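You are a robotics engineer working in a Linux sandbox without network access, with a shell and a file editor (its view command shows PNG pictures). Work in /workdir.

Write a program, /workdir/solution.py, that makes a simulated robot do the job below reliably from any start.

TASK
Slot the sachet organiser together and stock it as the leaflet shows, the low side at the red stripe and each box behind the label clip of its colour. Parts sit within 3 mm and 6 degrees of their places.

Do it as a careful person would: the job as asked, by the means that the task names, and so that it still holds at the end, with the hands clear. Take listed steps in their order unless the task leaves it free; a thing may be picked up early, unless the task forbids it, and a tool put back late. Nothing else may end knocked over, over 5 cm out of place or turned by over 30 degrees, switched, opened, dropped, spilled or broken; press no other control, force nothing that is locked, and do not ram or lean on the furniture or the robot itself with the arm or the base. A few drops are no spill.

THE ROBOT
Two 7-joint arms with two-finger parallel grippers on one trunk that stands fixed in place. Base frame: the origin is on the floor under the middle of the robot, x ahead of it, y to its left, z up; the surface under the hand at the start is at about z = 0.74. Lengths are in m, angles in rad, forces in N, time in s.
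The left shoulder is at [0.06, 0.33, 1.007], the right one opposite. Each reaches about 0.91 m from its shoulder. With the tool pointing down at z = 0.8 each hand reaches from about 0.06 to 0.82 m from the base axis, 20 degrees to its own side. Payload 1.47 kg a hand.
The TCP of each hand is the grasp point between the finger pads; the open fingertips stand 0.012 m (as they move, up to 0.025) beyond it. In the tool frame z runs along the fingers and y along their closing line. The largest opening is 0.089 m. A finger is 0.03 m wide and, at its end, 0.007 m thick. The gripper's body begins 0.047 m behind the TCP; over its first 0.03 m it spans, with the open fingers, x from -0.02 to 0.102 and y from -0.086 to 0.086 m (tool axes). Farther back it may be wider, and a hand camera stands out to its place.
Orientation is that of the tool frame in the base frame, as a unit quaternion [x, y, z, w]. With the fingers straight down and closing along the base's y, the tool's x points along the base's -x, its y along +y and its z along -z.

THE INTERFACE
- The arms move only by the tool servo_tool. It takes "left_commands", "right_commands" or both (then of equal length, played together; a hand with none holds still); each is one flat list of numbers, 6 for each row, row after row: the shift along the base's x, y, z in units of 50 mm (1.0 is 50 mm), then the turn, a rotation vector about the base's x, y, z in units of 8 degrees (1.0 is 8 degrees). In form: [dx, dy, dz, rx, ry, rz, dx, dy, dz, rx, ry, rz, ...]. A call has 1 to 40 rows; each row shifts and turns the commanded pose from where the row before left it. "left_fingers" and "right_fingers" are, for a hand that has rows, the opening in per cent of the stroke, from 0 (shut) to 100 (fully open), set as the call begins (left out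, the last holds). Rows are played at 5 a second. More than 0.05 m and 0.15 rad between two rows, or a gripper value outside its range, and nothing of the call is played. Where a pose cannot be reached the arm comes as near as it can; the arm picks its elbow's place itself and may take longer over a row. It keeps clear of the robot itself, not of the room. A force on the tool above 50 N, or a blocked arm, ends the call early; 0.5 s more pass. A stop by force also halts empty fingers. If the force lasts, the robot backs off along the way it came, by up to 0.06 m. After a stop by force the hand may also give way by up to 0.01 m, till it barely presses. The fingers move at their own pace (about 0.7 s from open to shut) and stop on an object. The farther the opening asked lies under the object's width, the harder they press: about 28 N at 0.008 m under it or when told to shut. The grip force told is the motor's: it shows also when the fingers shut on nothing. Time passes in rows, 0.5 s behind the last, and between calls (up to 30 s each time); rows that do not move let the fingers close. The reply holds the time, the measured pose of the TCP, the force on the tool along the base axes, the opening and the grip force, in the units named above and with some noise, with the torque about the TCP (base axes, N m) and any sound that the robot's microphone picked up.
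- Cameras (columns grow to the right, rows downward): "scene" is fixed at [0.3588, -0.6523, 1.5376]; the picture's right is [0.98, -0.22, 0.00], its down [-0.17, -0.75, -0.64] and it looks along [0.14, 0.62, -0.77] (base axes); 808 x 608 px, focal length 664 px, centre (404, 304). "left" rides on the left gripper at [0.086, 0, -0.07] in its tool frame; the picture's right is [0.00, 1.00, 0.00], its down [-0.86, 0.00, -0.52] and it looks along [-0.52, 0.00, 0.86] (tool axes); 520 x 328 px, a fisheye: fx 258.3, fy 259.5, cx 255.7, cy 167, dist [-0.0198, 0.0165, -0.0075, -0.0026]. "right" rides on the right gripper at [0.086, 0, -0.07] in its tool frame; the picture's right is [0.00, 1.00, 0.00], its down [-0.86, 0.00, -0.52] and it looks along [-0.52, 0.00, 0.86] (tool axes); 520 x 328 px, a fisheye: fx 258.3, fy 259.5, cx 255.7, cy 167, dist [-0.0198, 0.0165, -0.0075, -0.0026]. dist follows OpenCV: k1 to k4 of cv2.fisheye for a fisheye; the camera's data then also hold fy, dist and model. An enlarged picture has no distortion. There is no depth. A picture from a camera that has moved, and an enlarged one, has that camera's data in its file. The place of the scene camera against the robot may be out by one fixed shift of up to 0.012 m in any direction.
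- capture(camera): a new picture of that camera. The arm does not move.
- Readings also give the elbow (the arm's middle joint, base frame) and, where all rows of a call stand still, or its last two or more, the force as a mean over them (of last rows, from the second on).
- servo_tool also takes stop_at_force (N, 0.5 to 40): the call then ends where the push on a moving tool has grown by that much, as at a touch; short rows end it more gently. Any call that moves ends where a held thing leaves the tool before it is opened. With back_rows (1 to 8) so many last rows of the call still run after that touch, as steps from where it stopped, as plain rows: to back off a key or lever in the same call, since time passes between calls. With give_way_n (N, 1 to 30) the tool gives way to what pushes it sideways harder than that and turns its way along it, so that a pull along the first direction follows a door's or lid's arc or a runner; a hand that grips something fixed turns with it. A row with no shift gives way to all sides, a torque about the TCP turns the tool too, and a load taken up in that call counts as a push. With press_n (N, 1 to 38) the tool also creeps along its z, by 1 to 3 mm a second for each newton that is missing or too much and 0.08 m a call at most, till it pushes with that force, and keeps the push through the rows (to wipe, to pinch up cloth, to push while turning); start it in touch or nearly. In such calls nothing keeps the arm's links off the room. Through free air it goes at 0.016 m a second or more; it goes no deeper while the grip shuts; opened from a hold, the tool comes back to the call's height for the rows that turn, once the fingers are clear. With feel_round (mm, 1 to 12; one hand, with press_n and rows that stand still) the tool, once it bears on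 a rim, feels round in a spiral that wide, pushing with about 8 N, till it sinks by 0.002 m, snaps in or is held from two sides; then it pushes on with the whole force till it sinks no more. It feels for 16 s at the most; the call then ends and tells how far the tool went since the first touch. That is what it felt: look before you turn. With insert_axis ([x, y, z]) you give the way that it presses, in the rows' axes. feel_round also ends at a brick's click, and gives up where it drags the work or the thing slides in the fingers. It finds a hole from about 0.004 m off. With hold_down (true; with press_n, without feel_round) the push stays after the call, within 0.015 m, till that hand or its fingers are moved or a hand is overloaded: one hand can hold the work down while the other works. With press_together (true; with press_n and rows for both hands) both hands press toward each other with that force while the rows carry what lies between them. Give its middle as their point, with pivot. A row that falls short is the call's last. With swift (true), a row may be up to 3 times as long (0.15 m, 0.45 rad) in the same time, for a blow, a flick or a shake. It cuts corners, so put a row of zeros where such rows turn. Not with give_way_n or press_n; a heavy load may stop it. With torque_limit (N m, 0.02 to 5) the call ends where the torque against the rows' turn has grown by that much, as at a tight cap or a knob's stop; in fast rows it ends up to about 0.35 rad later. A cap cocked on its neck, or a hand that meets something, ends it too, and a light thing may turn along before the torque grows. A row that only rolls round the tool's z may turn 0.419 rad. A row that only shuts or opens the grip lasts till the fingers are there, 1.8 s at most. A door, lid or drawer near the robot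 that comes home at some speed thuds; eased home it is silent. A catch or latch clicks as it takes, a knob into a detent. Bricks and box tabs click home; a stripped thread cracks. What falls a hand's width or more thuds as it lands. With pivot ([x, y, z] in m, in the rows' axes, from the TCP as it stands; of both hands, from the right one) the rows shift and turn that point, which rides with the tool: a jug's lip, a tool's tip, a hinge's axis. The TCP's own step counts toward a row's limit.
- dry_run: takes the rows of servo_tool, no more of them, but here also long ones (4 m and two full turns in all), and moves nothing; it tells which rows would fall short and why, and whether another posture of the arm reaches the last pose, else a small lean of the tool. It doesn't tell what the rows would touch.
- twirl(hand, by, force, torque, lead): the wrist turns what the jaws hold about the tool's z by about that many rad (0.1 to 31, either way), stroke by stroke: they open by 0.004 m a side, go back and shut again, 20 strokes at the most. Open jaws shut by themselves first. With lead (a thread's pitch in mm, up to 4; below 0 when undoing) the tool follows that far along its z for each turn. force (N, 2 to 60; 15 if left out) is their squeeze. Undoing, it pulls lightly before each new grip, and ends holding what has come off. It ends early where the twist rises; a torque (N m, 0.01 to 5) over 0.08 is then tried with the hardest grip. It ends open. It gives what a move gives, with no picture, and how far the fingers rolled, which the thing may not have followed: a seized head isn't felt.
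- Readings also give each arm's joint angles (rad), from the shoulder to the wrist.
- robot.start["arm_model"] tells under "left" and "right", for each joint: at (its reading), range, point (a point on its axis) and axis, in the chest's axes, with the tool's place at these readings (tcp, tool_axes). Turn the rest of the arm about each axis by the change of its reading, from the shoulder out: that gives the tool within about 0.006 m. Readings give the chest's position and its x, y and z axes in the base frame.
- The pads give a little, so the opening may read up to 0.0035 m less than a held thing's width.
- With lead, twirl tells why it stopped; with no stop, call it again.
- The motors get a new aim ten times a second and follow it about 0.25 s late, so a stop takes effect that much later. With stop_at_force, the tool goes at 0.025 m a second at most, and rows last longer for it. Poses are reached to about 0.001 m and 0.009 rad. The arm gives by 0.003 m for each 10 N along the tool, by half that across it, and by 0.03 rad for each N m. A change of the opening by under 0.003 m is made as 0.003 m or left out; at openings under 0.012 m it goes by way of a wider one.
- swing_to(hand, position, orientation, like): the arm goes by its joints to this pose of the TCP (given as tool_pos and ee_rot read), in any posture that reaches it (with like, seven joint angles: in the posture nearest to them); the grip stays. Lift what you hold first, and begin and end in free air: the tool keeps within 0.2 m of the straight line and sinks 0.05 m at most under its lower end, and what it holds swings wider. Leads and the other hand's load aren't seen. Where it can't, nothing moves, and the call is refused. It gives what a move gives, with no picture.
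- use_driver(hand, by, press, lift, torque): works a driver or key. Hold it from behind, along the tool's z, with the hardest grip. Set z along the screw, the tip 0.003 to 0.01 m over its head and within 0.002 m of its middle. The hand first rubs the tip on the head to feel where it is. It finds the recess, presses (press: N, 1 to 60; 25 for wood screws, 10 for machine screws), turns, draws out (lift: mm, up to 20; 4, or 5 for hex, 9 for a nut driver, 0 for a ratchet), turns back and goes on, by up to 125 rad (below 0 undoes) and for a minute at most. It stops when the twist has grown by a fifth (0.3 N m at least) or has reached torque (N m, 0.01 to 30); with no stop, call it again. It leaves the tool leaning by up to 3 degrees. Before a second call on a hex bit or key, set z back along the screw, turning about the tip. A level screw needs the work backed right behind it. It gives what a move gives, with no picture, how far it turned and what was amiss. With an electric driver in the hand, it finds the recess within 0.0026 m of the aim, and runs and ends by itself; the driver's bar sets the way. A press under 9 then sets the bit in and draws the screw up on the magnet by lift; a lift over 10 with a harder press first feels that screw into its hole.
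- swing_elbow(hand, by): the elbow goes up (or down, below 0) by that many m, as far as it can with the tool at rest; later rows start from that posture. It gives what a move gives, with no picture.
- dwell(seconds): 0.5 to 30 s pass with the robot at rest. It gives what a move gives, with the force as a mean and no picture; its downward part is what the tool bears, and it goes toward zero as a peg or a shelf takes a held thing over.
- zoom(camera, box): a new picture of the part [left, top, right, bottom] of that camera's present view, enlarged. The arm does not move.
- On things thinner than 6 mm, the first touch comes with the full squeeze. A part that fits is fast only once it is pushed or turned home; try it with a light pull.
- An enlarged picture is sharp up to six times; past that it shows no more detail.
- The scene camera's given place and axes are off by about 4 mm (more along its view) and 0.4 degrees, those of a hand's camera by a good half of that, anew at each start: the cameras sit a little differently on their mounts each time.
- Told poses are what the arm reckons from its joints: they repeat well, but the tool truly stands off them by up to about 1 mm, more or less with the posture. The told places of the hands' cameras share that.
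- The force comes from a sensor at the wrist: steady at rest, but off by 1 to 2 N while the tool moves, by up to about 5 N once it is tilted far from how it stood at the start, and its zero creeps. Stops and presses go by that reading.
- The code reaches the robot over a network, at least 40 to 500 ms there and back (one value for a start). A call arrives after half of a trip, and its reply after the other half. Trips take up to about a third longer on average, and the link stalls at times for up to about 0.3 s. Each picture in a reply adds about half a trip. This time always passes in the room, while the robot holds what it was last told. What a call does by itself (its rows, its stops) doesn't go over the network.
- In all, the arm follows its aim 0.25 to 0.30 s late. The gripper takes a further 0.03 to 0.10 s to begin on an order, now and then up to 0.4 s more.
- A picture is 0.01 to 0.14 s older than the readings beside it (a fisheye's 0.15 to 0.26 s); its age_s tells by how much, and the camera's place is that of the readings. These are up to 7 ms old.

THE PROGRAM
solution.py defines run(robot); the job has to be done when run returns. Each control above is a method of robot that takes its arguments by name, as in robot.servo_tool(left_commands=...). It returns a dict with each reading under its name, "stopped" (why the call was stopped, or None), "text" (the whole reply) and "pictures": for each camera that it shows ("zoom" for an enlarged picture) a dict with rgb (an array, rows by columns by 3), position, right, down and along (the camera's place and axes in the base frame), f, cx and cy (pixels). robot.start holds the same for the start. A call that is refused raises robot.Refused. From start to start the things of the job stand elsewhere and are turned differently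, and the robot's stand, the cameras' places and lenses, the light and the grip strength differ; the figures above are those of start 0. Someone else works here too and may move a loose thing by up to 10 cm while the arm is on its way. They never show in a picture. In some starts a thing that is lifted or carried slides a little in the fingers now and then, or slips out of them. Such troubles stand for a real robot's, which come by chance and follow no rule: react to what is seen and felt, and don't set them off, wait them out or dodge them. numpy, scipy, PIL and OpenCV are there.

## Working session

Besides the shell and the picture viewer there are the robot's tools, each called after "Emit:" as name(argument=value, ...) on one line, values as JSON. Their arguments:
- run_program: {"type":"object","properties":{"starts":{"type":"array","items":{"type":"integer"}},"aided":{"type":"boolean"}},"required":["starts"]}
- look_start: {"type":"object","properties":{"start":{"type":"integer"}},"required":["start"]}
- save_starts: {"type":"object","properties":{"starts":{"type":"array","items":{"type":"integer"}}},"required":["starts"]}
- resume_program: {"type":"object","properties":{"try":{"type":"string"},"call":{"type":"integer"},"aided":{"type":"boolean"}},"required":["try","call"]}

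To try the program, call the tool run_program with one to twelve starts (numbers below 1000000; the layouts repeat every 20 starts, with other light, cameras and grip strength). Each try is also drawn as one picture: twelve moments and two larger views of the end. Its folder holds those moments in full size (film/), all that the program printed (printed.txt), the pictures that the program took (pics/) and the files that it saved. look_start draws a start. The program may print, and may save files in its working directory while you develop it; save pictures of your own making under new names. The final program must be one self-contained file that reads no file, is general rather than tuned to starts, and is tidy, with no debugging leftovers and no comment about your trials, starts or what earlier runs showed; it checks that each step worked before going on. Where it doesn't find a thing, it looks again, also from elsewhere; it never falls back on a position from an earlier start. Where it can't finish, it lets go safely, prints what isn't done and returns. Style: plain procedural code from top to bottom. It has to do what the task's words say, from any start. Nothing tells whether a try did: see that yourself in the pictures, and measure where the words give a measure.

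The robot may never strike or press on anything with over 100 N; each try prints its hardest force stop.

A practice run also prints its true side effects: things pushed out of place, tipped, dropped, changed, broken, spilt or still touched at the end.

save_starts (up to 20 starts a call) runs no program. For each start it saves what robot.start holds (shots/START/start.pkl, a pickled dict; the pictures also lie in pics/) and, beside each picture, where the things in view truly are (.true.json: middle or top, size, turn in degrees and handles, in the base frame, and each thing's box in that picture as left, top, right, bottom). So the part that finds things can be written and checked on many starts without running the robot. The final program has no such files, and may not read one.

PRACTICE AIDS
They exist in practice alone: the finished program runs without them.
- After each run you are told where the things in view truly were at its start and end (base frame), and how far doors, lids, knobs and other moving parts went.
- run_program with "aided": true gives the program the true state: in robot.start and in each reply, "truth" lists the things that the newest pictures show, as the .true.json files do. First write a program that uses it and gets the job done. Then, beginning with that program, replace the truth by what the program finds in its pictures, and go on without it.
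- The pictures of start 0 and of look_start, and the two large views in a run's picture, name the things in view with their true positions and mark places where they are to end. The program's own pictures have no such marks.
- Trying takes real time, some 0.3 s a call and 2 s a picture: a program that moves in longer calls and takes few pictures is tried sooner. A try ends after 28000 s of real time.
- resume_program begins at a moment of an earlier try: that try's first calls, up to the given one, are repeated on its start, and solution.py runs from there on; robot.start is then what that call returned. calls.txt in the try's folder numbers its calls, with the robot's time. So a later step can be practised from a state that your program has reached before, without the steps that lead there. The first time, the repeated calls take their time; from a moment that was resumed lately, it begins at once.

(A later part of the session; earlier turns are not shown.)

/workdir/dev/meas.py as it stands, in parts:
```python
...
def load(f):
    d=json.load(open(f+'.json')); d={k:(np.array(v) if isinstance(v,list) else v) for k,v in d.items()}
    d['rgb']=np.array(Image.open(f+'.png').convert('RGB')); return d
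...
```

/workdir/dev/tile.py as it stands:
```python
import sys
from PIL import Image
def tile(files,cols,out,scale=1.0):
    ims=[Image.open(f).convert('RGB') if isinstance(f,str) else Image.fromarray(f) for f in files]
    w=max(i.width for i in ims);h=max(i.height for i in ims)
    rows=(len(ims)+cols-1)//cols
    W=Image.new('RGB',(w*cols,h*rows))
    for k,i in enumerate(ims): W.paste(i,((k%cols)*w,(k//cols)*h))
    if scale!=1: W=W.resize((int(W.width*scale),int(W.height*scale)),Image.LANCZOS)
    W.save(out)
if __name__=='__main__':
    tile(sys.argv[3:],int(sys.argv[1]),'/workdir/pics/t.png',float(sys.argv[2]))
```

View /workdir/pics/t.png

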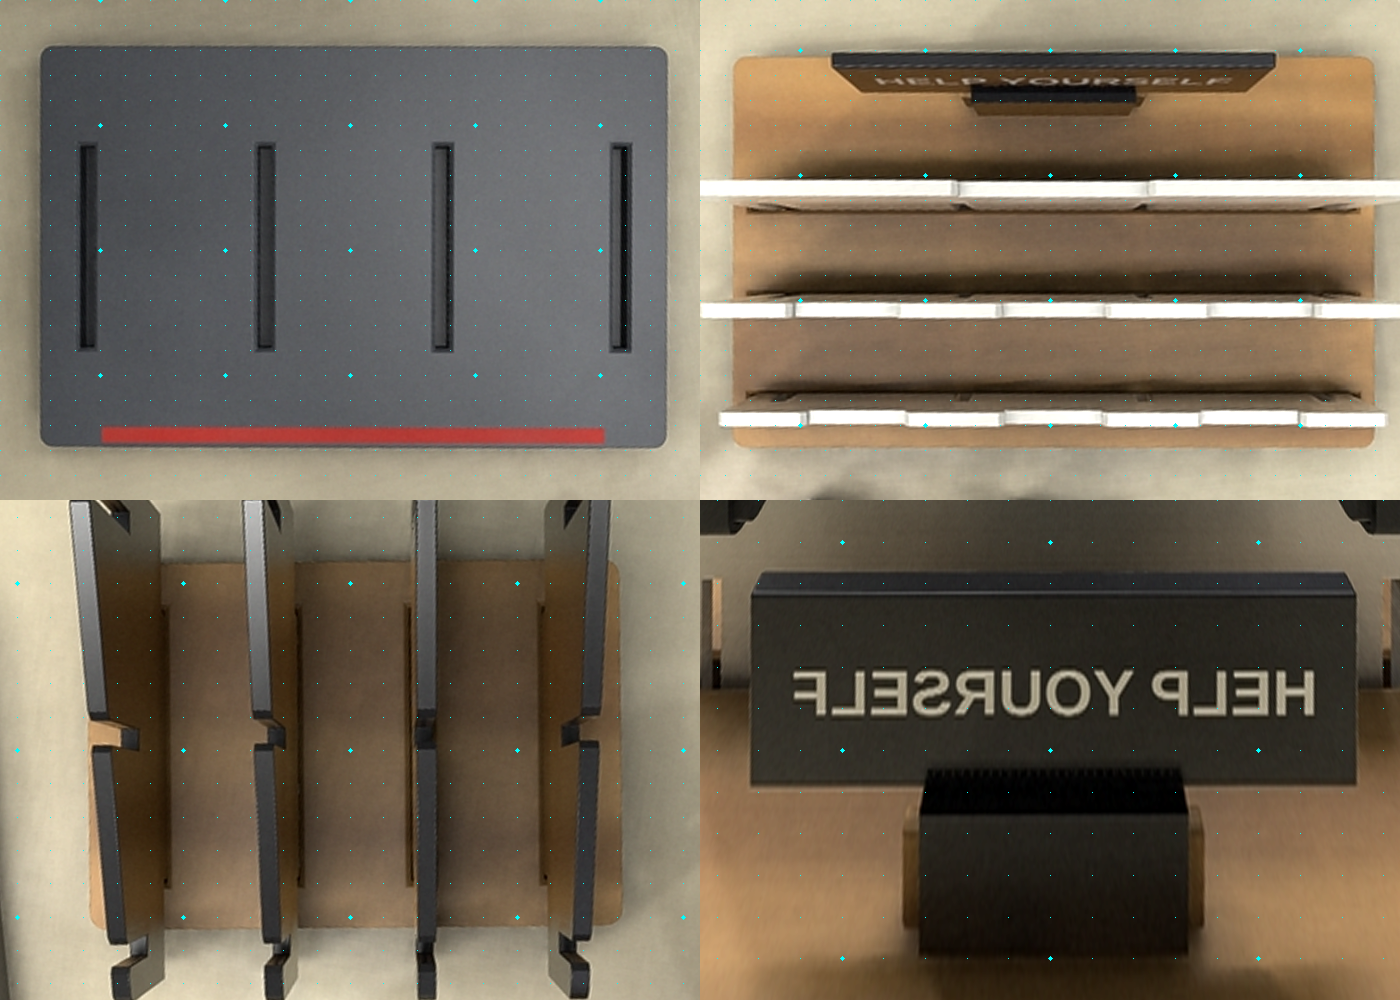

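```bash
cd /workdir; cat > /tmp/k.py <<'EOF'
import pickle, numpy as np
from scipy.spatial.transform import Rotation as Rot
np.set_printoptions(precision=4,suppress=True,linewidth=170)
for s in range(0,20,3):
    d=pickle.load(open(f'shots/{s}/start.pkl','rb'))
    for h in ('left','right'):
        p=d['pictures'][h]; R=Rot.from_quat(d[h+'_ee_rot']).as_matrix()
        A=R.T@np.array([p['right'],p['down'],p['along']]).T
        print(s,h,R.T@(p['position']-d[h+'_tool_pos']),A[:,2],A[:,0],np.array(d[h+'_joint angles']))
d=pickle.load(open('shots/0/start.pkl','rb'))
for h in ('left','right'):
    m=d['arm_model'][h]
    T=np.eye(4); 
    pts=[];axs=[]
    for q,p,a in zip(m['at'],m['point'],m['axis']):
        pts.append(T[:3,:3]@p+T[:3,3]); axs.append(T[:3,:3]@a)
        R=Rot.from_rotvec(-q*np.array(a)/np.linalg.norm(a)).as_matrix(); E=np.eye(4);E[:3,:3]=R;E[:3,3]=p-R@p; T=T@E
    print(h,'\n',np.c_[pts,axs],T[:3,:3]@m['tcp']+T[:3,3],'\n',(T[:3,:3]@np.array(m['tool_axes']).T).T)
EOF
python3 /tmp/k.py
```

```text
0 left [ 0.0854 -0.0007 -0.0698] [-0.5183 -0.0002  0.8552] [-0.0008  1.     -0.0003] [ 1.482 -0.627 -0.834  2.047 -0.449  1.55  -2.375]
0 right [ 0.0858 -0.0009 -0.07  ] [-0.5183  0.001   0.8552] [ 0.0003  1.     -0.001 ] [ 0.48  -0.028  0.091  1.852  0.002  1.318 -2.573]
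3 left [ 0.086  -0.0005 -0.0698] [-0.5176 -0.0002  0.8556] [-0.0006  1.     -0.0001] [-1.141 -0.398  0.958  2.187  0.346  1.211  2.793]
3 right [ 0.0858 -0.0006 -0.0704] [-0.5176  0.0006  0.8556] [ 0.0008  1.     -0.0003] [ 0.812 -0.25  -0.138  1.951 -0.035  1.438 -2.459]
6 left [ 0.0849 -0.0005 -0.0695] [-0.5163 -0.0011  0.8565] [-0.0008  1.      0.0008] [ 1.438 -0.677 -0.855  2.201 -0.499  1.443 -2.367]
6 right [ 0.0851  0.0001 -0.0703] [-0.5161 -0.0017  0.8565] [-0.0009  1.      0.0015] [ 0.524 -0.096  0.     1.916  0.     1.323 -2.618]
9 left [ 0.085  -0.0002 -0.0695] [-0.5166 -0.0006  0.8562] [-0.001   1.      0.0001] [ 0.637 -0.442 -0.286  2.208 -0.124  1.361 -2.738]
9 right [ 0.0848 -0.0001 -0.0698] [-0.5165 -0.0003  0.8563] [-0.001   1.     -0.0003] [ 1.478 -0.44  -0.876  2.046 -0.339  1.398 -2.431]
12 left [ 0.0859 -0.0006 -0.0695] [-0.5162 -0.0011  0.8565] [-0.001   1.      0.0008] [ 0.675 -0.325 -0.269  2.164 -0.089  1.292 -2.697]
12 right [ 0.0857 -0.0005 -0.0704] [-0.5165  0.0002  0.8563] [ 0.0003  1.     -0.0001] [ 0.634 -0.115 -0.115  1.929 -0.014  1.326 -2.62 ]
15 left [ 0.0863 -0.0002 -0.0697] [-0.5176 -0.0007  0.8556] [-0.0003  1.      0.0005] [ 0.557 -0.101 -0.047  2.072 -0.005  1.171 -2.63 ]
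15 right [ 0.0859 -0.0004 -0.0703] [-0.5168 -0.0012  0.856 ] [-0.0019  1.      0.0002] [ 1.339 -0.661 -0.775  2.173 -0.447  1.484 -2.423]
18 left [ 0.0861 -0.     -0.07  ] [-0.5166 -0.0003  0.8562] [-0.0004  1.      0.0002] [ 0.693 -0.243 -0.243  2.1   -0.061  1.279 -2.667]
18 right [ 0.0863 -0.0002 -0.0705] [-0.517   0.0004  0.856 ] [-0.      1.     -0.0004] [ 1.386 -0.588 -0.81   2.135 -0.417  1.447 -2.419]
left 
 [[ 0.06    0.33    0.      0.      0.     -1.    ]
 [ 0.06    0.33    0.      0.0001  1.      0.    ]
 [ 0.06    0.33    0.293   0.0001  0.0001 -1.    ]
 [ 0.1124  0.33    0.293   0.0001  0.9999  0.    ]
 [ 0.0349  0.33    0.6355 -0.0001  0.     -1.    ]
 [ 0.0349  0.33    0.6355  0.0001  1.     -0.    ]
 [-0.041   0.33    0.7325  0.     -0.     -1.    ]] [-0.041   0.3301  0.8823] 
 [[-1. -0. -0.]
 [ 0. -1.  0.]
 [-0.  0.  1.]]
right 
 [[ 0.06   -0.33    0.      0.      0.      1.    ]
 [ 0.06   -0.33    0.     -0.      1.      0.    ]
 [ 0.0601 -0.33    0.293  -0.      0.      1.    ]
 [ 0.1126 -0.33    0.293   0.      1.      0.    ]
 [ 0.0351 -0.33    0.6355 -0.0001 -0.0001  1.    ]
 [ 0.0351 -0.33    0.6355  0.0001  1.      0.0001]
 [-0.0409 -0.33    0.7325 -0.0001 -0.0001  1.    ]] [-0.041  -0.3299  0.8823] 
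 [[-1.      0.0002 -0.0001]
 [-0.0002 -1.     -0.0001]
 [-0.0001 -0.0001  1.    ]]
```

```bash
cd /workdir; cat > dev/p1_shapes.py <<'EOF'
"""Slots the sachet organiser together and stocks it, in the order of its leaflet.

Every thing is a small 3D model whose edges are fitted to pictures from the hand cameras.
Poses are 4 x 4 matrices in the robot's base frame. A model's origin is the middle of its
underside, its x runs along it and the fingers normally close along its y.
"""
from types import SimpleNamespace

import cv2
import numpy as np
from scipy.spatial import ConvexHull
from scipy.spatial.transform import Rotation

MM = 0.001
DEG = np.pi / 180
HANDS = ("left", "right")


# ---------------------------------------------------------------- poses

def shift(x=0.0, y=0.0, z=0.0):
    pose = np.eye(4)
    pose[:3, 3] = x, y, z
    return pose


def turn(x=0.0, y=0.0, z=0.0):
    pose = np.eye(4)
    pose[:3, :3] = Rotation.from_rotvec([x, y, z]).as_matrix()
    return pose


def nudge(step):
    """The pose of a shift (first three numbers) and a turn (last three)."""
    return shift(*step[:3]) @ turn(*step[3:])


def difference(a, b):
    """The nudge that takes pose a to pose b, in a's own axes."""
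    between = inverse(a) @ b
    return np.r_[between[:3, 3], Rotation.from_matrix(between[:3, :3]).as_rotvec()]


def inverse(pose):
    return np.linalg.inv(pose)


def apply(pose, points):
    return points @ pose[:3, :3].T + pose[:3, 3]


def unit(vectors):
    return vectors / np.maximum(np.linalg.norm(vectors, axis=-1, keepdims=True), 1e-12)


def heading(pose):
    return np.arctan2(pose[1, 0], pose[0, 0])


def wrap(angle):
    return (angle + np.pi) % (2 * np.pi) - np.pi


def pointing_down(yaw, lean=0.0):
    """Fingers down with the camera on the side of yaw; a positive lean raises the camera."""
    return turn(z=yaw) @ turn(x=np.pi) @ turn(y=lean)


# ---------------------------------------------------------------- models (drawn in mm)

SLOTS_X = (-106.5, -35.5, 35.5, 106.5)
CELLS_X = (-71.0, 0.0, 71.0)
RAILS_Y = (-57.0, 0.0, 57.0)
RAIL_HEIGHTS = (50.0, 68.0, 86.0)
BASE_TOP = 14.0
TAB = 8.0
RECESS = 5.0


def block(x, y, z):
    return np.array([(i, j, k) for i in x for j in y for k in z], float)


def planes_of(corners):
    """The faces of a convex solid as rows (normal, offset), padded to eight; inside is negative."""
    faces = np.unique(np.round(ConvexHull(corners).equations, 6) + 0.0, axis=0)
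    return np.resize(faces, (8, 4))


def model(edges, pieces, hulls):
    """Edges as closely spaced points, fine convex pieces for hiding them, rough hulls for the rest."""
    points, directions, spans = [], [], []
    for a, b in np.array(edges, float):
        length = np.linalg.norm(b - a)
        count = max(2, int(length / 3))
        if length > 2.5:
            points += [a + (b - a) * t for t in np.linspace(1.2 / length, 1 - 1.2 / length, count)]
            directions += [(b - a) / length] * count
    return SimpleNamespace(
        points=np.array(points) * MM, directions=np.array(directions),
        pieces=np.array([planes_of(piece * MM) for piece in pieces]),
        hulls=np.array([planes_of(hull * MM) for hull in hulls]),
        corners=np.concatenate(hulls) * MM)


def outline(x, y, z, corner=0.0):
    """The straight sides of a level rectangle with rounded corners."""
    return ([[(x[0] + corner, j, z), (x[1] - corner, j, z)] for j in y]
            + [[(i, y[0] + corner, z), (i, y[1] - corner, z)] for i in x])


def block_edges(x, y, z):
    upright = [[(i, j, z[0]), (i, j, z[1])] for i in x for j in y]
    return outline(x, y, z[0]) + outline(x, y, z[1]) + upright


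def plate_model(under, over, hull):
    """A 5 mm plate between two profiles of (x, z) points, both drawn from left to right."""
    ring = under + over[::-1]
    edges = [[(x, -2.5, z), (x, 2.5, z)] for x, z in ring]
    for (x0, z0), (x1, z1) in zip(ring, ring[1:] + ring[:1]):
        edges += [[(x0, y, z0), (x1, y, z1)] for y in (-2.5, 2.5)]
    cuts = sorted({x for x, _ in ring})
    pieces = []
    for left, right in zip(cuts, cuts[1:]):
        pieces.append(np.array([
            (x, y, np.interp(x, *np.transpose(profile)))
            for x in (left + 0.01, right - 0.01) for y in (-2.5, 2.5) for profile in (under, over)]))
    return model(edges, pieces, [np.array([(x, y, z) for x, z in hull for y in (-2.5, 2.5)], float)])


def notch(x, width, floor, rim):
    """Profile points of a notch with a 2 mm lead-in; rim gives the edge's height at an x."""
    a, b = x - width / 2, x + width / 2
    lead = 2 * np.sign(floor - rim(x))
    return [(a - 2, rim(a - 2)), (a, rim(a) + lead), (a, floor),
            (b, floor), (b, rim(b) + lead), (b + 2, rim(b + 2))]


def wall_top(x):
    return TAB + 68 + x * 18 / 57


def wall_model():
    under = [(-70, TAB), (-40, TAB), (-40, 1.5), (-38.5, 0), (38.5, 0), (40, 1.5), (40, TAB), (70, TAB)]
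    over = [(-70, wall_top(-70) - 2), (-68, wall_top(-68))]
    for x, height in zip(RAILS_Y, RAIL_HEIGHTS):
        over += notch(x, 6, TAB + height / 2 - 0.5, wall_top)
    over += [(68, wall_top(68)), (70, wall_top(70) - 2)]
    return plate_model(under, over, [(-70, 0), (70, 0), (70, wall_top(68)), (-70, wall_top(-70))])


def rail_model(height, recesses, width):
    under, over = [(-120, 2), (-118, 0)], [(-120, height - 2), (-118, height)]
    for x in SLOTS_X:
        under += notch(x, 6, height / 2 + 0.5, lambda _: 0)
    for x in recesses:
        over += notch(x, width, height - RECESS, lambda _: height)
    under += [(118, 0), (120, 2)]
    over += [(118, height), (120, height - 2)]
    return plate_model(under, over, [(-120, 0), (120, 0), (120, height), (-120, height)])


def blocks_model(*blocks):
    solids = [block(*ranges) for ranges in blocks]
    return model([edge for ranges in blocks for edge in block_edges(*ranges)], solids, solids)


def box_model(body, height):
    """A carton; the sachets that stand out of it hide things but give no edges."""
    carton = (-20, 20), (-28, 28), (0, body)
    solids = [block(*carton), block((-18, 18), (-26.5, 26.5), (body, height))]
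    return model(block_edges(*carton), solids, solids)


def board_model(length, width, height, marks=()):
    x, y = (-length / 2, length / 2), (-width / 2, width / 2)
    solids = [block(x, y, (0, height))]
    return model(outline(x, y, height, 6) + list(marks), solids, solids)


def base_model():
    marks = outline((-100, 100), (-78, -72), BASE_TOP)[1:]
    for x in SLOTS_X:
        marks += outline((x - 4.4, x + 4.4), (-41.9, 41.9), BASE_TOP)
        marks += outline((x - 2.9, x + 2.9), (-40.4, 40.4), BASE_TOP - 1.5)
    base = board_model(250, 160, BASE_TOP, marks)
    base.pieces[:, :, 3] += 1.5 * MM
    return base


MODELS = {
    "base": base_model(),
    "wall rack": board_model(110, 160, 16),
    "rail rack": board_model(256, 156, 16),
    "wall": wall_model(),
    "low rail": rail_model(RAIL_HEIGHTS[0], CELLS_X, 35.4),
    "medium rail": rail_model(RAIL_HEIGHTS[1], CELLS_X, 35.4),
    "tall rail": rail_model(RAIL_HEIGHTS[2], (0,), 61.4),
    "header": blocks_model(((-30, 30), (-6, 6), (0, 30)), ((-70, 70), (-2.5, 2.5), (30, 75))),
    "clip": blocks_model(((-17, 17), (-6, 6), (0, 22))),
    "short box": box_model(60, 75),
    "tall box": box_model(90, 113),
}

# What the two racks hold, and where.
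RACKS = {
    "wall rack": [(f"wall {i + 1}", "wall", shift(0, y * MM, 8 * MM)) for i, y in enumerate((60, 20, -20, -60))],
    "rail rack": [("low rail", "low rail", shift(0, -60 * MM, 4 * MM)),
                  ("medium rail", "medium rail", shift(0, -20 * MM, 4 * MM)),
                  ("tall rail", "tall rail", shift(0, 20 * MM, 4 * MM)),
                  ("header", "header", shift(0, 60 * MM, 16 * MM))],
}

# The leaflet's plan, left to right as seen from the red stripe.
FRONT_ROW = ("green", "red", "pink")
BACK_ROW = ("brown", "blue", "yellow")
EOF
cat > /tmp/mot.py <<'EOF'
UPPER_ARM, FOREARM = np.hypot(0.293, 0.0525), np.hypot(0.3425, 0.0775)
UPPER_ARM_KINK, FOREARM_KINK = np.arctan2(0.0525, 0.293), np.arctan2(0.0775, 0.3425)
WRIST_OFFSET, WRIST_TO_TCP = 0.076, 0.2468
SH={'left':np.array([0.06,0.33,1.007]),'right':np.array([0.06,-0.33,1.007])}
def posture(hand, tool):
    side, along = tool[..., :3, 0], tool[..., :3, 2]
    wrist = tool[..., :3, 3] - WRIST_TO_TCP * along - SH[hand]
    forearm = unit(wrist * [1, 1, 0])
    for _ in range(6):
        offset = unit(forearm - along * np.sum(forearm * along, -1, keepdims=True))
        x, y, z = np.moveaxis(wrist - WRIST_OFFSET * offset, -1, 0)
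        azimuth, span = np.arctan2(y, x), np.sqrt(x * x + y * y + z * z)
        bend = np.arccos(np.clip((span ** 2 - UPPER_ARM ** 2 - FOREARM ** 2) / (2 * UPPER_ARM * FOREARM), -1, 1))
        lift = (np.arctan2(np.hypot(x, y), z) - UPPER_ARM_KINK
                - np.arctan2(FOREARM * np.sin(bend), UPPER_ARM + FOREARM * np.cos(bend)))
        elbow = bend + UPPER_ARM_KINK + FOREARM_KINK
        pitch = lift + elbow
        forearm = np.stack([np.sin(pitch) * np.cos(azimuth), np.sin(pitch) * np.sin(azimuth), np.cos(pitch)], -1)
    across = np.stack([-np.sin(azimuth), np.cos(azimuth), 0 * azimuth], -1)
    def angle(a,b,ax): return np.arctan2(np.sum(np.cross(a,b)*ax,-1),np.sum(a*b,-1))
    sign = 1 if hand=='right' else -1
    return np.stack([sign*azimuth, lift, 0*lift, elbow, sign*angle(across, np.cross(forearm, along), forearm),
        np.arccos(np.clip(np.sum(forearm*along,-1),-1,1)), sign*angle(offset, side, along)],-1), span
EOF
cat dev/p1_shapes.py /tmp/mot.py > solution.py; cat >> solution.py <<'EOF'
import pickle,time
def run(robot):
    log=open('log.txt','w'); views=[]; last=dict(robot.start)
    def swing(h,T):
        q,span=posture(h,T); t=time.time(); t0=last['time']
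        try: r=robot.swing_to(hand=h,position=T[:3,3].tolist(),orientation=Rotation.from_matrix(T[:3,:3]).as_quat().tolist(),like=np.clip(q,-3.05,3.05).tolist())
        except robot.Refused as e:
            print(h,'REFUSED',T[:3,3].round(3),q.round(2),span.round(3),e,file=log,flush=True); return False
        last.update(r); d=difference(T,tool(h))
        print(h,T[:3,3].round(3),'span %.3f'%span,q.round(2),'got',np.round(r[h+'_joint angles'],2),'err',(d[:3]*1e3).round(1),(d[3:]/DEG).round(2),r['stopped'],'%.1fs real %.1f'%(r['time']-t0,time.time()-t),file=log,flush=True)
        return True
    def tool(h):
        T=shift(*last[h+'_tool_pos']); T[:3,:3]=Rotation.from_quat(last[h+'_ee_rot']).as_matrix(); return T
    def zoom(h,box,tag):
        p=robot.zoom(camera=h,box=box)['pictures']['zoom']; p.update(hand=h,tool=tool(h),opening=last[h+'_width'],tag=tag); views.append(p)
    def park(h):
        s=1 if h=='left' else -1
        swing(h,shift(0.25,s*0.62,1.08)@pointing_down(s*57*DEG))
    B=np.array([t for t in robot.start['truth'] if t['name']=='organiser base'][0]['centre'])
    park('right')
    for h,s in (('left',1),('right',-1)):
        for y in (0.14,0.44):
            swing(h,shift(0.44,s*y,1.12)@pointing_down(0,18*DEG))
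            zoom(h,[105,109,407,111],'survey')
        zoom(h,[106,240,406,242],'fingers')
        az=np.arctan2(B[1]-SH[h][1],B[0]-SH[h][0]); rad=np.hypot(*(B-SH[h])[:2])
        c=B-max(0,rad-0.62)*np.array([np.cos(az),np.sin(az),0])
        for yaw,lean,back,z in ((0,25,0.0,0.92),(-120,0,0,0.93),(120,0,0,0.93),(0,-10,0.05,0.9)):
            if swing(h,shift(c[0]-back*np.cos(az),c[1]-back*np.sin(az),z)@pointing_down(az+yaw*DEG,lean*DEG)):
                zoom(h,[116,149,396,151],'cal')
        zoom(h,[116,149,396,151],'again')
        park(h)
    pickle.dump(dict(views=views,start=robot.start),open('views.pkl','wb'))
EOF
```

```text
(no output)
```

Emit:
run_program(starts=[0,3,5,7,10,11,12,13,15,18], aided=true)

```text
start 0: the program ran to its end; ended at 56 s after 31 calls; force stops 0; side effects: none; picture: runs/006_start0/film.png
truly, at the start (base frame, m): organiser base middle [0.66, 0.043, 0.747], turned 154.0 degrees; sloping wall middle [0.679, -0.14, 0.797], turned -111.0 degrees; sloping wall middle [0.665, -0.178, 0.797], turned -111.0 degrees; sloping wall middle [0.65, -0.215, 0.797], turned -111.0 degrees; sloping wall middle [0.636, -0.253, 0.797], turned -111.0 degrees; low rail middle [0.627, 0.323, 0.769], turned -80.0 degrees; medium rail middle [0.667, 0.33, 0.778], turned -80.0 degrees; tall rail middle [0.706, 0.338, 0.787], turned -80.0 degrees; green label clip middle [0.466, 0.095, 0.751], turned -103.0 degrees; green tea box middle [0.43, 0.283, 0.777], turned -77.0 degrees; red label clip middle [0.533, -0.153, 0.751], turned -109.0 degrees; spiced tea box middle [0.517, -0.317, 0.777], turned -8.0 degrees; pink label clip middle [0.438, 0.176, 0.751], turned -101.0 degrees; sweetener box middle [0.498, 0.433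, 0.777], turned -109.0 degrees; brown label clip middle [0.446, -0.067, 0.751], turned -56.0 degrees; sugar box middle [0.556, -0.421, 0.796], turned 163.0 degrees
truly, at the end (base frame, m): organiser base middle [0.66, 0.043, 0.747], turned 154.0 degrees; sloping wall middle [0.679, -0.14, 0.797], turned -111.0 degrees; sloping wall middle [0.665, -0.178, 0.797], turned -111.0 degrees; sloping wall middle [0.65, -0.215, 0.797], turned -111.0 degrees; sloping wall middle [0.636, -0.253, 0.797], turned -111.0 degrees; low rail middle [0.627, 0.323, 0.769], turned -80.0 degrees; medium rail middle [0.667, 0.33, 0.778], turned -80.0 degrees; tall rail middle [0.706, 0.338, 0.787], turned -80.0 degrees; green label clip middle [0.466, 0.095, 0.751], turned -103.0 degrees; green tea box middle [0.43, 0.283, 0.777], turned -77.0 degrees; red label clip middle [0.533, -0.153, 0.751], turned -109.0 degrees; spiced tea box middle [0.517, -0.317, 0.777], turned -8.0 degrees; pink label clip middle [0.438, 0.176, 0.751], turned -101.0 degrees; sweetener box middle [0.498, 0.433, 0.777], turned -109.0 degrees; brown label clip middle [0.446, -0.067, 0.751], turned -56.0 degrees; sugar box middle [0.556, -0.421, 0.796], turned 163.0 degrees

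start 3: the program ran to its end; ended at 55 s after 31 calls; force stops 0; side effects: none; picture: runs/006_start3/film.png
truly, at the start (base frame, m): organiser base middle [0.523, 0.021, 0.747], turned -111.0 degrees; sloping wall middle [0.456, -0.164, 0.797], turned -88.0 degrees; sloping wall middle [0.458, -0.204, 0.797], turned -88.0 degrees; sloping wall middle [0.459, -0.244, 0.797], turned -88.0 degrees; sloping wall middle [0.461, -0.284, 0.797], turned -88.0 degrees; low rail middle [0.424, 0.365, 0.769], turned -97.0 degrees; medium rail middle [0.464, 0.361, 0.778], turned -97.0 degrees; tall rail middle [0.503, 0.356, 0.787], turned -97.0 degrees; green label clip middle [0.363, 0.011, 0.751], turned -115.0 degrees; green tea box middle [0.343, 0.316, 0.777], turned -83.0 degrees; red label clip middle [0.337, -0.104, 0.751], turned -5.0 degrees; spiced tea box middle [0.324, -0.31, 0.777], turned -72.0 degrees; pink label clip middle [0.302, 0.192, 0.751], turned -63.0 degrees; sweetener box middle [0.282, 0.387, 0.777], turned 179.0 degrees; brown label clip middle [0.307, -0.031, 0.751], turned -66.0 degrees; sugar box middle [0.423, -0.381, 0.796], turned 55.0 degrees
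truly, at the end (base frame, m): organiser base middle [0.523, 0.021, 0.747], turned -111.0 degrees; sloping wall middle [0.456, -0.164, 0.797], turned -88.0 degrees; sloping wall middle [0.458, -0.204, 0.797], turned -88.0 degrees; sloping wall middle [0.459, -0.244, 0.797], turned -88.0 degrees; sloping wall middle [0.461, -0.284, 0.797], turned -88.0 degrees; low rail middle [0.424, 0.365, 0.769], turned -97.0 degrees; medium rail middle [0.464, 0.361, 0.778], turned -97.0 degrees; tall rail middle [0.503, 0.356, 0.787], turned -97.0 degrees; green label clip middle [0.363, 0.011, 0.751], turned -115.0 degrees; green tea box middle [0.343, 0.316, 0.777], turned -83.0 degrees; red label clip middle [0.337, -0.104, 0.751], turned -5.0 degrees; spiced tea box middle [0.324, -0.31, 0.777], turned -72.0 degrees; pink label clip middle [0.302, 0.192, 0.751], turned -63.0 degrees; sweetener box middle [0.282, 0.387, 0.777], turned 179.0 degrees; brown label clip middle [0.307, -0.031, 0.751], turned -66.0 degrees; sugar box middle [0.423, -0.381, 0.796], turned 55.0 degrees

start 5: the program ran to its end; ended at 57 s after 31 calls; force stops 0; side effects: none; picture: runs/006_start5/film.png
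truly, at the start (base frame, m): organiser base middle [0.528, 0.062, 0.747], turned 96.0 degrees; sloping wall middle [0.545, -0.199, 0.797], turned -119.0 degrees; sloping wall middle [0.525, -0.234, 0.797], turned -119.0 degrees; sloping wall middle [0.506, -0.269, 0.797], turned -119.0 degrees; sloping wall middle [0.487, -0.304, 0.797], turned -119.0 degrees; low rail middle [0.409, 0.372, 0.769], turned -90.0 degrees; medium rail middle [0.449, 0.372, 0.778], turned -90.0 degrees; tall rail middle [0.489, 0.372, 0.787], turned -90.0 degrees; green label clip middle [0.28, 0.107, 0.751], turned -35.0 degrees; green tea box middle [0.321, 0.276, 0.777], turned -87.0 degrees; red label clip middle [0.37, -0.096, 0.751], turned -92.0 degrees; spiced tea box middle [0.307, -0.332, 0.777], turned 154.0 degrees; pink label clip middle [0.271, 0.168, 0.751], turned -111.0 degrees; sweetener box middle [0.341, 0.406, 0.777], turned -82.0 degrees; brown label clip middle [0.355, 0.032, 0.751], turned 112.0 degrees; sugar box middle [0.297, -0.433, 0.796], turned 51.0 degrees
truly, at the end (base frame, m): organiser base middle [0.528, 0.062, 0.747], turned 96.0 degrees; sloping wall middle [0.545, -0.199, 0.797], turned -119.0 degrees; sloping wall middle [0.525, -0.234, 0.797], turned -119.0 degrees; sloping wall middle [0.506, -0.269, 0.797], turned -119.0 degrees; sloping wall middle [0.487, -0.304, 0.797], turned -119.0 degrees; low rail middle [0.409, 0.372, 0.769], turned -90.0 degrees; medium rail middle [0.449, 0.372, 0.778], turned -90.0 degrees; tall rail middle [0.489, 0.372, 0.787], turned -90.0 degrees; green label clip middle [0.28, 0.107, 0.751], turned -35.0 degrees; green tea box middle [0.321, 0.276, 0.777], turned -87.0 degrees; red label clip middle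 [0.37, -0.096, 0.751], turned -92.0 degrees; spiced tea box middle [0.307, -0.332, 0.777], turned 154.0 degrees; pink label clip middle [0.271, 0.168, 0.751], turned -111.0 degrees; sweetener box middle [0.341, 0.406, 0.777], turned -82.0 degrees; brown label clip middle [0.355, 0.032, 0.751], turned 112.0 degrees; sugar box middle [0.297, -0.433, 0.796], turned 51.0 degrees

start 7: the program ran to its end; ended at 61 s after 31 calls; force stops 0; side effects: none; picture: runs/006_start7/film.png
truly, at the start (base frame, m): organiser base middle [0.489, -0.086, 0.747], turned 1.0 degrees; sloping wall middle [0.57, -0.293, 0.797], turned -87.0 degrees; sloping wall middle [0.572, -0.333, 0.797], turned -87.0 degrees; sloping wall middle [0.575, -0.373, 0.797], turned -87.0 degrees; sloping wall middle [0.577, -0.413, 0.797], turned -87.0 degrees; low rail middle [0.493, 0.169, 0.769], turned -96.0 degrees; medium rail middle [0.532, 0.165, 0.778], turned -96.0 degrees; tall rail middle [0.572, 0.161, 0.787], turned -96.0 degrees; green label clip middle [0.318, -0.065, 0.751], turned -125.0 degrees; green tea box middle [0.299, 0.136, 0.777], turned -111.0 degrees; red label clip middle [0.392, -0.202, 0.751], turned 30.0 degrees; spiced tea box middle [0.301, -0.349, 0.777], turned -88.0 degrees; pink label clip middle [0.385, 0.051, 0.751], turned -3.0 degrees; sweetener box middle [0.366, 0.119, 0.777], turned -94.0 degrees; brown label clip middle [0.351, -0.263, 0.751], turned -42.0 degrees; sugar box middle [0.462, -0.547, 0.796], turned -21.0 degrees
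truly, at the end (base frame, m): organiser base middle [0.489, -0.086, 0.747], turned 1.0 degrees; sloping wall middle [0.57, -0.293, 0.797], turned -87.0 degrees; sloping wall middle [0.572, -0.333, 0.797], turned -87.0 degrees; sloping wall middle [0.575, -0.373, 0.797], turned -87.0 degrees; sloping wall middle [0.577, -0.413, 0.797], turned -87.0 degrees; low rail middle [0.493, 0.169, 0.769], turned -96.0 degrees; medium rail middle [0.532, 0.165, 0.778], turned -96.0 degrees; tall rail middle [0.572, 0.161, 0.787], turned -96.0 degrees; green label clip middle [0.318, -0.065, 0.751], turned -125.0 degrees; green tea box middle [0.299, 0.136, 0.777], turned -111.0 degrees; red label clip middle [0.392, -0.202, 0.751], turned 30.0 degrees; spiced tea box middle [0.301, -0.349, 0.777], turned -88.0 degrees; pink label clip middle [0.385, 0.051, 0.751], turned -3.0 degrees; sweetener box middle [0.366, 0.119, 0.777], turned -94.0 degrees; brown label clip middle [0.351, -0.263, 0.751], turned -42.0 degrees; sugar box middle [0.462, -0.547, 0.796], turned -21.0 degrees

start 10: the program ran to its end; ended at 60 s after 31 calls; force stops 0; side effects: none; picture: runs/006_start10/film.png
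truly, at the start (base frame, m): organiser base middle [0.656, 0.054, 0.747], turned -105.0 degrees; sloping wall middle [0.663, -0.147, 0.797], turned -108.0 degrees; sloping wall middle [0.65, -0.185, 0.797], turned -108.0 degrees; sloping wall middle [0.637, -0.223, 0.797], turned -108.0 degrees; sloping wall middle [0.625, -0.261, 0.797], turned -108.0 degrees; low rail middle [0.596, 0.393, 0.769], turned -91.0 degrees; medium rail middle [0.636, 0.392, 0.778], turned -91.0 degrees; tall rail middle [0.676, 0.391, 0.787], turned -91.0 degrees; green label clip middle [0.509, 0.095, 0.751], turned -62.0 degrees; green tea box middle [0.461, 0.296, 0.777], turned -100.0 degrees; red label clip middle [0.419, -0.079, 0.751], turned -117.0 degrees; spiced tea box middle [0.498, -0.335, 0.777], turned -106.0 degrees; pink label clip middle [0.411, 0.2, 0.751], turned -84.0 degrees; sweetener box middle [0.497, 0.384, 0.777], turned -94.0 degrees; brown label clip middle [0.49, -0.042, 0.751], turned -121.0 degrees; sugar box middle [0.631, -0.388, 0.796], turned -90.0 degrees
truly, at the end (base frame, m): organiser base middle [0.656, 0.054, 0.747], turned -105.0 degrees; sloping wall middle [0.663, -0.147, 0.797], turned -108.0 degrees; sloping wall middle [0.65, -0.185, 0.797], turned -108.0 degrees; sloping wall middle [0.637, -0.223, 0.797], turned -108.0 degrees; sloping wall middle [0.625, -0.261, 0.797], turned -108.0 degrees; low rail middle [0.596, 0.393, 0.769], turned -91.0 degrees; medium rail middle [0.636, 0.392, 0.778], turned -91.0 degrees; tall rail middle [0.676, 0.391, 0.787], turned -91.0 degrees; green label clip middle [0.509, 0.095, 0.751], turned -62.0 degrees; green tea box middle [0.461, 0.296, 0.777], turned -100.0 degrees; red label clip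 middle [0.419, -0.079, 0.751], turned -117.0 degrees; spiced tea box middle [0.498, -0.335, 0.777], turned -106.0 degrees; pink label clip middle [0.411, 0.2, 0.751], turned -84.0 degrees; sweetener box middle [0.497, 0.384, 0.777], turned -94.0 degrees; brown label clip middle [0.49, -0.042, 0.751], turned -121.0 degrees; sugar box middle [0.631, -0.388, 0.796], turned -90.0 degrees

start 11: the program ran to its end; ended at 52 s after 31 calls; force stops 0; side effects: none; picture: runs/006_start11/film.png
truly, at the start (base frame, m): organiser base middle [0.623, 0.007, 0.747], turned 4.0 degrees; sloping wall middle [0.643, -0.19, 0.797], turned -66.0 degrees; sloping wall middle [0.659, -0.227, 0.797], turned -66.0 degrees; sloping wall middle [0.675, -0.263, 0.797], turned -66.0 degrees; sloping wall middle [0.691, -0.3, 0.797], turned -66.0 degrees; low rail middle [0.583, 0.378, 0.769], turned -111.0 degrees; medium rail middle [0.62, 0.364, 0.778], turned -111.0 degrees; tall rail middle [0.658, 0.35, 0.787], turned -111.0 degrees; green label clip middle [0.498, 0.13, 0.751], turned 111.0 degrees; green tea box middle [0.447, 0.314, 0.777], turned -84.0 degrees; red label clip middle [0.463, -0.185, 0.751], turned -8.0 degrees; spiced tea box middle [0.398, -0.263, 0.777], turned 19.0 degrees; pink label clip middle [0.458, 0.221, 0.751], turned -46.0 degrees; sweetener box middle [0.462, 0.407, 0.777], turned -112.0 degrees; brown label clip middle [0.383, 0.04, 0.751], turned -105.0 degrees; sugar box middle [0.574, -0.432, 0.796], turned -104.0 degrees
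truly, at the end (base frame, m): organiser base middle [0.623, 0.007, 0.747], turned 4.0 degrees; sloping wall middle [0.643, -0.19, 0.797], turned -66.0 degrees; sloping wall middle [0.659, -0.227, 0.797], turned -66.0 degrees; sloping wall middle [0.675, -0.263, 0.797], turned -66.0 degrees; sloping wall middle [0.691, -0.3, 0.797], turned -66.0 degrees; low rail middle [0.583, 0.378, 0.769], turned -111.0 degrees; medium rail middle [0.62, 0.364, 0.778], turned -111.0 degrees; tall rail middle [0.658, 0.35, 0.787], turned -111.0 degrees; green label clip middle [0.498, 0.13, 0.751], turned 111.0 degrees; green tea box middle [0.447, 0.314, 0.777], turned -84.0 degrees; red label clip middle [0.463, -0.185, 0.751], turned -8.0 degrees; spiced tea box middle [0.398, -0.263, 0.777], turned 19.0 degrees; pink label clip middle [0.458, 0.221, 0.751], turned -46.0 degrees; sweetener box middle [0.462, 0.407, 0.777], turned -112.0 degrees; brown label clip middle [0.383, 0.04, 0.751], turned -105.0 degrees; sugar box middle [0.574, -0.432, 0.796], turned -104.0 degrees

start 12: the program ran to its end; ended at 62 s after 31 calls; force stops 0; side effects: none; picture: runs/006_start12/film.png
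truly, at the start (base frame, m): organiser base middle [0.681, 0.03, 0.747], turned 74.0 degrees; sloping wall middle [0.6, -0.175, 0.797], turned -82.0 degrees; sloping wall middle [0.605, -0.215, 0.797], turned -82.0 degrees; sloping wall middle [0.611, -0.254, 0.797], turned -82.0 degrees; sloping wall middle [0.617, -0.294, 0.797], turned -82.0 degrees; low rail middle [0.639, 0.384, 0.769], turned -104.0 degrees; medium rail middle [0.678, 0.375, 0.778], turned -104.0 degrees; tall rail middle [0.717, 0.365, 0.787], turned -104.0 degrees; green label clip middle [0.428, -0.007, 0.751], turned -94.0 degrees; green tea box middle [0.445, 0.294, 0.777], turned 178.0 degrees; red label clip middle [0.496, -0.103, 0.751], turned -60.0 degrees; spiced tea box middle [0.468, -0.278, 0.777], turned -102.0 degrees; pink label clip middle [0.51, 0.296, 0.751], turned -121.0 degrees; sweetener box middle [0.472, 0.378, 0.777], turned 148.0 degrees; brown label clip middle [0.542, 0.058, 0.751], turned -91.0 degrees; sugar box middle [0.45, -0.409, 0.796], turned -150.0 degrees
truly, at the end (base frame, m): organiser base middle [0.681, 0.03, 0.747], turned 74.0 degrees; sloping wall middle [0.6, -0.175, 0.797], turned -82.0 degrees; sloping wall middle [0.605, -0.215, 0.797], turned -82.0 degrees; sloping wall middle [0.611, -0.254, 0.797], turned -82.0 degrees; sloping wall middle [0.617, -0.294, 0.797], turned -82.0 degrees; low rail middle [0.639, 0.384, 0.769], turned -104.0 degrees; medium rail middle [0.678, 0.375, 0.778], turned -104.0 degrees; tall rail middle [0.717, 0.365, 0.787], turned -104.0 degrees; green label clip middle [0.428, -0.007, 0.751], turned -94.0 degrees; green tea box middle [0.445, 0.294, 0.777], turned 178.0 degrees; red label clip middle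 [0.496, -0.103, 0.751], turned -60.0 degrees; spiced tea box middle [0.468, -0.278, 0.777], turned -102.0 degrees; pink label clip middle [0.51, 0.296, 0.751], turned -121.0 degrees; sweetener box middle [0.472, 0.378, 0.777], turned 148.0 degrees; brown label clip middle [0.542, 0.058, 0.751], turned -91.0 degrees; sugar box middle [0.45, -0.409, 0.796], turned -150.0 degrees

start 13: the program ran to its end; ended at 58 s after 31 calls; force stops 0; side effects: none; picture: runs/006_start13/film.png
truly, at the start (base frame, m): organiser base middle [0.384, 0.087, 0.747], turned -94.0 degrees; sloping wall middle [0.484, -0.133, 0.797], turned -93.0 degrees; sloping wall middle [0.482, -0.173, 0.797], turned -93.0 degrees; sloping wall middle [0.48, -0.213, 0.797], turned -93.0 degrees; sloping wall middle [0.478, -0.253, 0.797], turned -93.0 degrees; low rail middle [0.419, 0.448, 0.769], turned -108.0 degrees; medium rail middle [0.457, 0.436, 0.778], turned -108.0 degrees; tall rail middle [0.496, 0.424, 0.787], turned -108.0 degrees; green label clip middle [0.236, 0.186, 0.751], turned -96.0 degrees; green tea box middle [0.316, 0.289, 0.777], turned -84.0 degrees; red label clip middle [0.355, -0.086, 0.751], turned -127.0 degrees; spiced tea box middle [0.343, -0.246, 0.777], turned -64.0 degrees; pink label clip middle [0.26, 0.308, 0.751], turned 42.0 degrees; sweetener box middle [0.321, 0.378, 0.777], turned -79.0 degrees; brown label clip middle [0.225, 0.062, 0.751], turned -97.0 degrees; sugar box middle [0.391, -0.37, 0.796], turned 162.0 degrees
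truly, at the end (base frame, m): organiser base middle [0.384, 0.087, 0.747], turned -94.0 degrees; sloping wall middle [0.484, -0.133, 0.797], turned -93.0 degrees; sloping wall middle [0.482, -0.173, 0.797], turned -93.0 degrees; sloping wall middle [0.48, -0.213, 0.797], turned -93.0 degrees; sloping wall middle [0.478, -0.253, 0.797], turned -93.0 degrees; low rail middle [0.419, 0.448, 0.769], turned -108.0 degrees; medium rail middle [0.457, 0.436, 0.778], turned -108.0 degrees; tall rail middle [0.496, 0.424, 0.787], turned -108.0 degrees; green label clip middle [0.236, 0.186, 0.751], turned -96.0 degrees; green tea box middle [0.316, 0.289, 0.777], turned -84.0 degrees; red label clip middle [0.355, -0.086, 0.751], turned -127.0 degrees; spiced tea box middle [0.343, -0.246, 0.777], turned -64.0 degrees; pink label clip middle [0.26, 0.308, 0.751], turned 42.0 degrees; sweetener box middle [0.321, 0.378, 0.777], turned -79.0 degrees; brown label clip middle [0.225, 0.062, 0.751], turned -97.0 degrees; sugar box middle [0.391, -0.37, 0.796], turned 162.0 degrees

start 15: the program ran to its end; ended at 54 s after 31 calls; force stops 0; side effects: none; picture: runs/006_start15/film.png
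truly, at the start (base frame, m): organiser base middle [0.555, -0.109, 0.747], turned 6.0 degrees; sloping wall middle [0.604, -0.265, 0.797], turned -74.0 degrees; sloping wall middle [0.615, -0.303, 0.797], turned -74.0 degrees; sloping wall middle [0.627, -0.342, 0.797], turned -74.0 degrees; sloping wall middle [0.638, -0.38, 0.797], turned -74.0 degrees; low rail middle [0.498, 0.289, 0.769], turned -109.0 degrees; medium rail middle [0.536, 0.276, 0.778], turned -109.0 degrees; tall rail middle [0.574, 0.263, 0.787], turned -109.0 degrees; green label clip middle [0.396, -0.032, 0.751], turned -92.0 degrees; green tea box middle [0.443, 0.071, 0.777], turned -121.0 degrees; red label clip middle [0.31, -0.185, 0.751], turned -102.0 degrees; spiced tea box middle [0.448, -0.385, 0.777], turned -67.0 degrees; pink label clip middle [0.331, 0.049, 0.751], turned 3.0 degrees; sweetener box middle [0.377, 0.271, 0.777], turned -62.0 degrees; brown label clip middle [0.346, -0.194, 0.751], turned -104.0 degrees; sugar box middle [0.409, -0.469, 0.796], turned -122.0 degrees
truly, at the end (base frame, m): organiser base middle [0.555, -0.109, 0.747], turned 6.0 degrees; sloping wall middle [0.604, -0.265, 0.797], turned -74.0 degrees; sloping wall middle [0.615, -0.303, 0.797], turned -74.0 degrees; sloping wall middle [0.627, -0.342, 0.797], turned -74.0 degrees; sloping wall middle [0.638, -0.38, 0.797], turned -74.0 degrees; low rail middle [0.498, 0.289, 0.769], turned -109.0 degrees; medium rail middle [0.536, 0.276, 0.778], turned -109.0 degrees; tall rail middle [0.574, 0.263, 0.787], turned -109.0 degrees; green label clip middle [0.396, -0.032, 0.751], turned -92.0 degrees; green tea box middle [0.443, 0.071, 0.777], turned -121.0 degrees; red label clip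 middle [0.31, -0.185, 0.751], turned -102.0 degrees; spiced tea box middle [0.448, -0.385, 0.777], turned -67.0 degrees; pink label clip middle [0.331, 0.049, 0.751], turned 3.0 degrees; sweetener box middle [0.377, 0.271, 0.777], turned -62.0 degrees; brown label clip middle [0.346, -0.194, 0.751], turned -104.0 degrees; sugar box middle [0.409, -0.469, 0.796], turned -122.0 degrees

start 18: the program ran to its end; ended at 57 s after 31 calls; force stops 0; side effects: none; picture: runs/006_start18/film.png
truly, at the start (base frame, m): organiser base middle [0.473, -0.018, 0.747], turned -180.0 degrees; sloping wall middle [0.556, -0.193, 0.797], turned -85.0 degrees; sloping wall middle [0.56, -0.233, 0.797], turned -85.0 degrees; sloping wall middle [0.563, -0.272, 0.797], turned -85.0 degrees; sloping wall middle [0.567, -0.312, 0.797], turned -85.0 degrees; low rail middle [0.44, 0.248, 0.769], turned -99.0 degrees; medium rail middle [0.48, 0.241, 0.778], turned -99.0 degrees; tall rail middle [0.519, 0.235, 0.787], turned -99.0 degrees; green label clip middle [0.43, -0.14, 0.751], turned -79.0 degrees; green tea box middle [0.272, 0.194, 0.777], turned -88.0 degrees; red label clip middle [0.447, -0.224, 0.751], turned -107.0 degrees; spiced tea box middle [0.383, -0.289, 0.777], turned -76.0 degrees; pink label clip middle [0.275, 0.112, 0.751], turned -176.0 degrees; sweetener box middle [0.361, 0.237, 0.777], turned 87.0 degrees; brown label clip middle [0.319, -0.15, 0.751], turned -115.0 degrees; sugar box middle [0.316, -0.496, 0.796], turned -10.0 degrees
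truly, at the end (base frame, m): organiser base middle [0.473, -0.018, 0.747], turned -180.0 degrees; sloping wall middle [0.556, -0.193, 0.797], turned -85.0 degrees; sloping wall middle [0.56, -0.233, 0.797], turned -85.0 degrees; sloping wall middle [0.563, -0.272, 0.797], turned -85.0 degrees; sloping wall middle [0.567, -0.312, 0.797], turned -85.0 degrees; low rail middle [0.44, 0.248, 0.769], turned -99.0 degrees; medium rail middle [0.48, 0.241, 0.778], turned -99.0 degrees; tall rail middle [0.519, 0.235, 0.787], turned -99.0 degrees; green label clip middle [0.43, -0.14, 0.751], turned -79.0 degrees; green tea box middle [0.272, 0.194, 0.777], turned -88.0 degrees; red label clip middle [0.447, -0.224, 0.751], turned -107.0 degrees; spiced tea box middle [0.383, -0.289, 0.777], turned -76.0 degrees; pink label clip middle [0.275, 0.112, 0.751], turned -176.0 degrees; sweetener box middle [0.361, 0.237, 0.777], turned 87.0 degrees; brown label clip middle [0.319, -0.15, 0.751], turned -115.0 degrees; sugar box middle [0.316, -0.496, 0.796], turned -10.0 degrees
```

```bash
cd /workdir; cut -c1-230 runs/006_start12/log.txt; grep -h REFUSED runs/006_*/log.txt; cat > /tmp/v.py <<'EOF'
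import pickle,sys; sys.path.insert(0,'dev')
from tile import tile
v=pickle.load(open('runs/006_start12/views.pkl','rb'))['views']
tile([v[i]['rgb'] for i in (1,0,8,9,2,3,4,6)],4,'pics/t.png',0.85)
print([(round(x['f']),round(x['cx']),round(x['cy'])) for x in v[:4]])
EOF
python3 /tmp/v.py
```

```text
right [ 0.25 -0.62  1.08] span 0.419 [-0.99 -0.45 -0.    2.15 -0.    1.44  0.  ] got [-0.99 -0.44 -0.    2.14  0.    1.44  0.01] err [-0.2  0.1  0. ] [ 0.2  -0.11  0.39] None 3.9s real 5.5
left [0.44 0.14 1.12] span 0.435 [ 0.55 -0.39 -0.    2.08 -0.17  1.19  0.59] got [ 0.54 -0.39  0.01  2.08 -0.17  1.19  0.59] err [-0.2 -0.1 -0.4] [ 0.13 -0.05 -0.1 ] None 4.8s real 7.1
left [0.44 0.44 1.12] span 0.411 [-0.34 -0.51 -0.    2.18  0.11  1.18 -0.36] got [-0.32 -0.51 -0.01  2.18  0.1   1.18 -0.36] err [ 0.  -0.4  0.2] [-0.04 -0.05  0.23] None 2.6s real 3.5
left [0.618 0.06  0.92 ] span 0.459 [ 0.45  0.29  0.    1.98  0.    0.44 -0.  ] got [ 0.46  0.29 -0.02  1.98  0.01  0.44 -0.  ] err [ 0.4 -1.1 -0.2] [ 0.05 -0.11 -0.21] None 3.9s real 3.6
left [0.618 0.06  0.93 ] span 0.570 [ 0.45  0.55  0.    1.4  -0.    1.2  -2.09] got [ 0.44  0.54  0.02  1.41 -0.01  1.19 -2.09] err [ 0.6 -0.2 -0.5] [ 0.22  0.07 -0.23] None 4.7s real 5.1
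left [0.618 0.06  0.93 ] span 0.570 [ 0.45  0.55  0.    1.4  -0.    1.2   2.09] got [ 0.46  0.54 -0.01  1.4   0.01  1.19  2.09] err [-0.1  0.1  0. ] [-0.08 -0.08 -0.08] None 6.3s real 9.9
left [0.573 0.082 0.9  ] span 0.558 [ 0.45  0.54  0.    1.47  0.    1.31 -0.  ] got [ 0.42  0.54  0.05  1.48 -0.02  1.3   0.01] err [-0.1  0.2 -0.1] [-0.13  0.14  0.1 ] None 3.9s real 4.6
left [0.25 0.62 1.08] span 0.419 [-0.99 -0.45 -0.    2.15  0.    1.44  0.  ] got [-1.   -0.44  0.01  2.14  0.    1.44  0.  ] err [ 0.2 -0.  -0.2] [0.1  0.05 0.18] None 4.5s real 4.8
right [ 0.44 -0.14  1.12] span 0.435 [ 0.55 -0.39 -0.    2.08 -0.17  1.19  0.59] got [ 0.53 -0.39  0.01  2.08 -0.17  1.19  0.59] err [-0.  -0.8  0.1] [-0.21 -0.05 -0.15] None 3.1s real 6.0
right [ 0.44 -0.44  1.12] span 0.411 [-0.34 -0.51 -0.    2.18  0.11  1.18 -0.36] got [-0.32 -0.51 -0.02  2.18  0.1   1.18 -0.36] err [-0.1  0.9  0.2] [0.11 0.06 0.02] None 2.8s real 3.1
right [ 0.596 -0.019  0.92 ] span 0.459 [ 0.53  0.29  0.    1.98 -0.    0.44 -0.  ] got [ 0.53  0.3  -0.01  1.97  0.    0.44 -0.  ] err [ 0.1 -0.9  0.5] [-0.09 -0.15 -0.07] None 3.0s real 2.4
right [ 0.596 -0.019  0.93 ] span 0.570 [0.53 0.55 0.   1.4  0.   1.2  2.09] got [ 0.54  0.55 -0.02  1.4   0.    1.2   2.09] err [-0.3 -0.2  0.2] [0.08 0.24 0.18] None 3.9s real 4.6
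right [ 0.596 -0.019  0.93 ] span 0.570 [ 0.53  0.55  0.    1.4   0.    1.2  -2.09] got [ 0.51  0.55  0.03  1.4  -0.01  1.19 -2.09] err [0.6 0.4 0.2] [-0.22  0.06 -0.24] None 6.2s real 6.7
right [ 0.553 -0.044  0.9  ] span 0.558 [ 0.53  0.54  0.    1.47 -0.    1.31  0.  ] got [ 0.55  0.54 -0.04  1.47  0.02  1.3  -0.01] err [0.3 0.2 0. ] [ 0.06  0.04 -0.04] None 3.9s real 4.2
right [ 0.25 -0.62  1.08] span 0.419 [-0.99 -0.45 -0.    2.15 -0.    1.44  0.  ] got [-1.   -0.45  0.    2.15  0.    1.44  0.  ] err [-0.6  0.1  0.1] [-0.1   0.05 -0.13] None 3.9s real 4.4
[(382, 259, 352), (382, 259, 352), (380, 259, 140), (429, 259, 284)]
```

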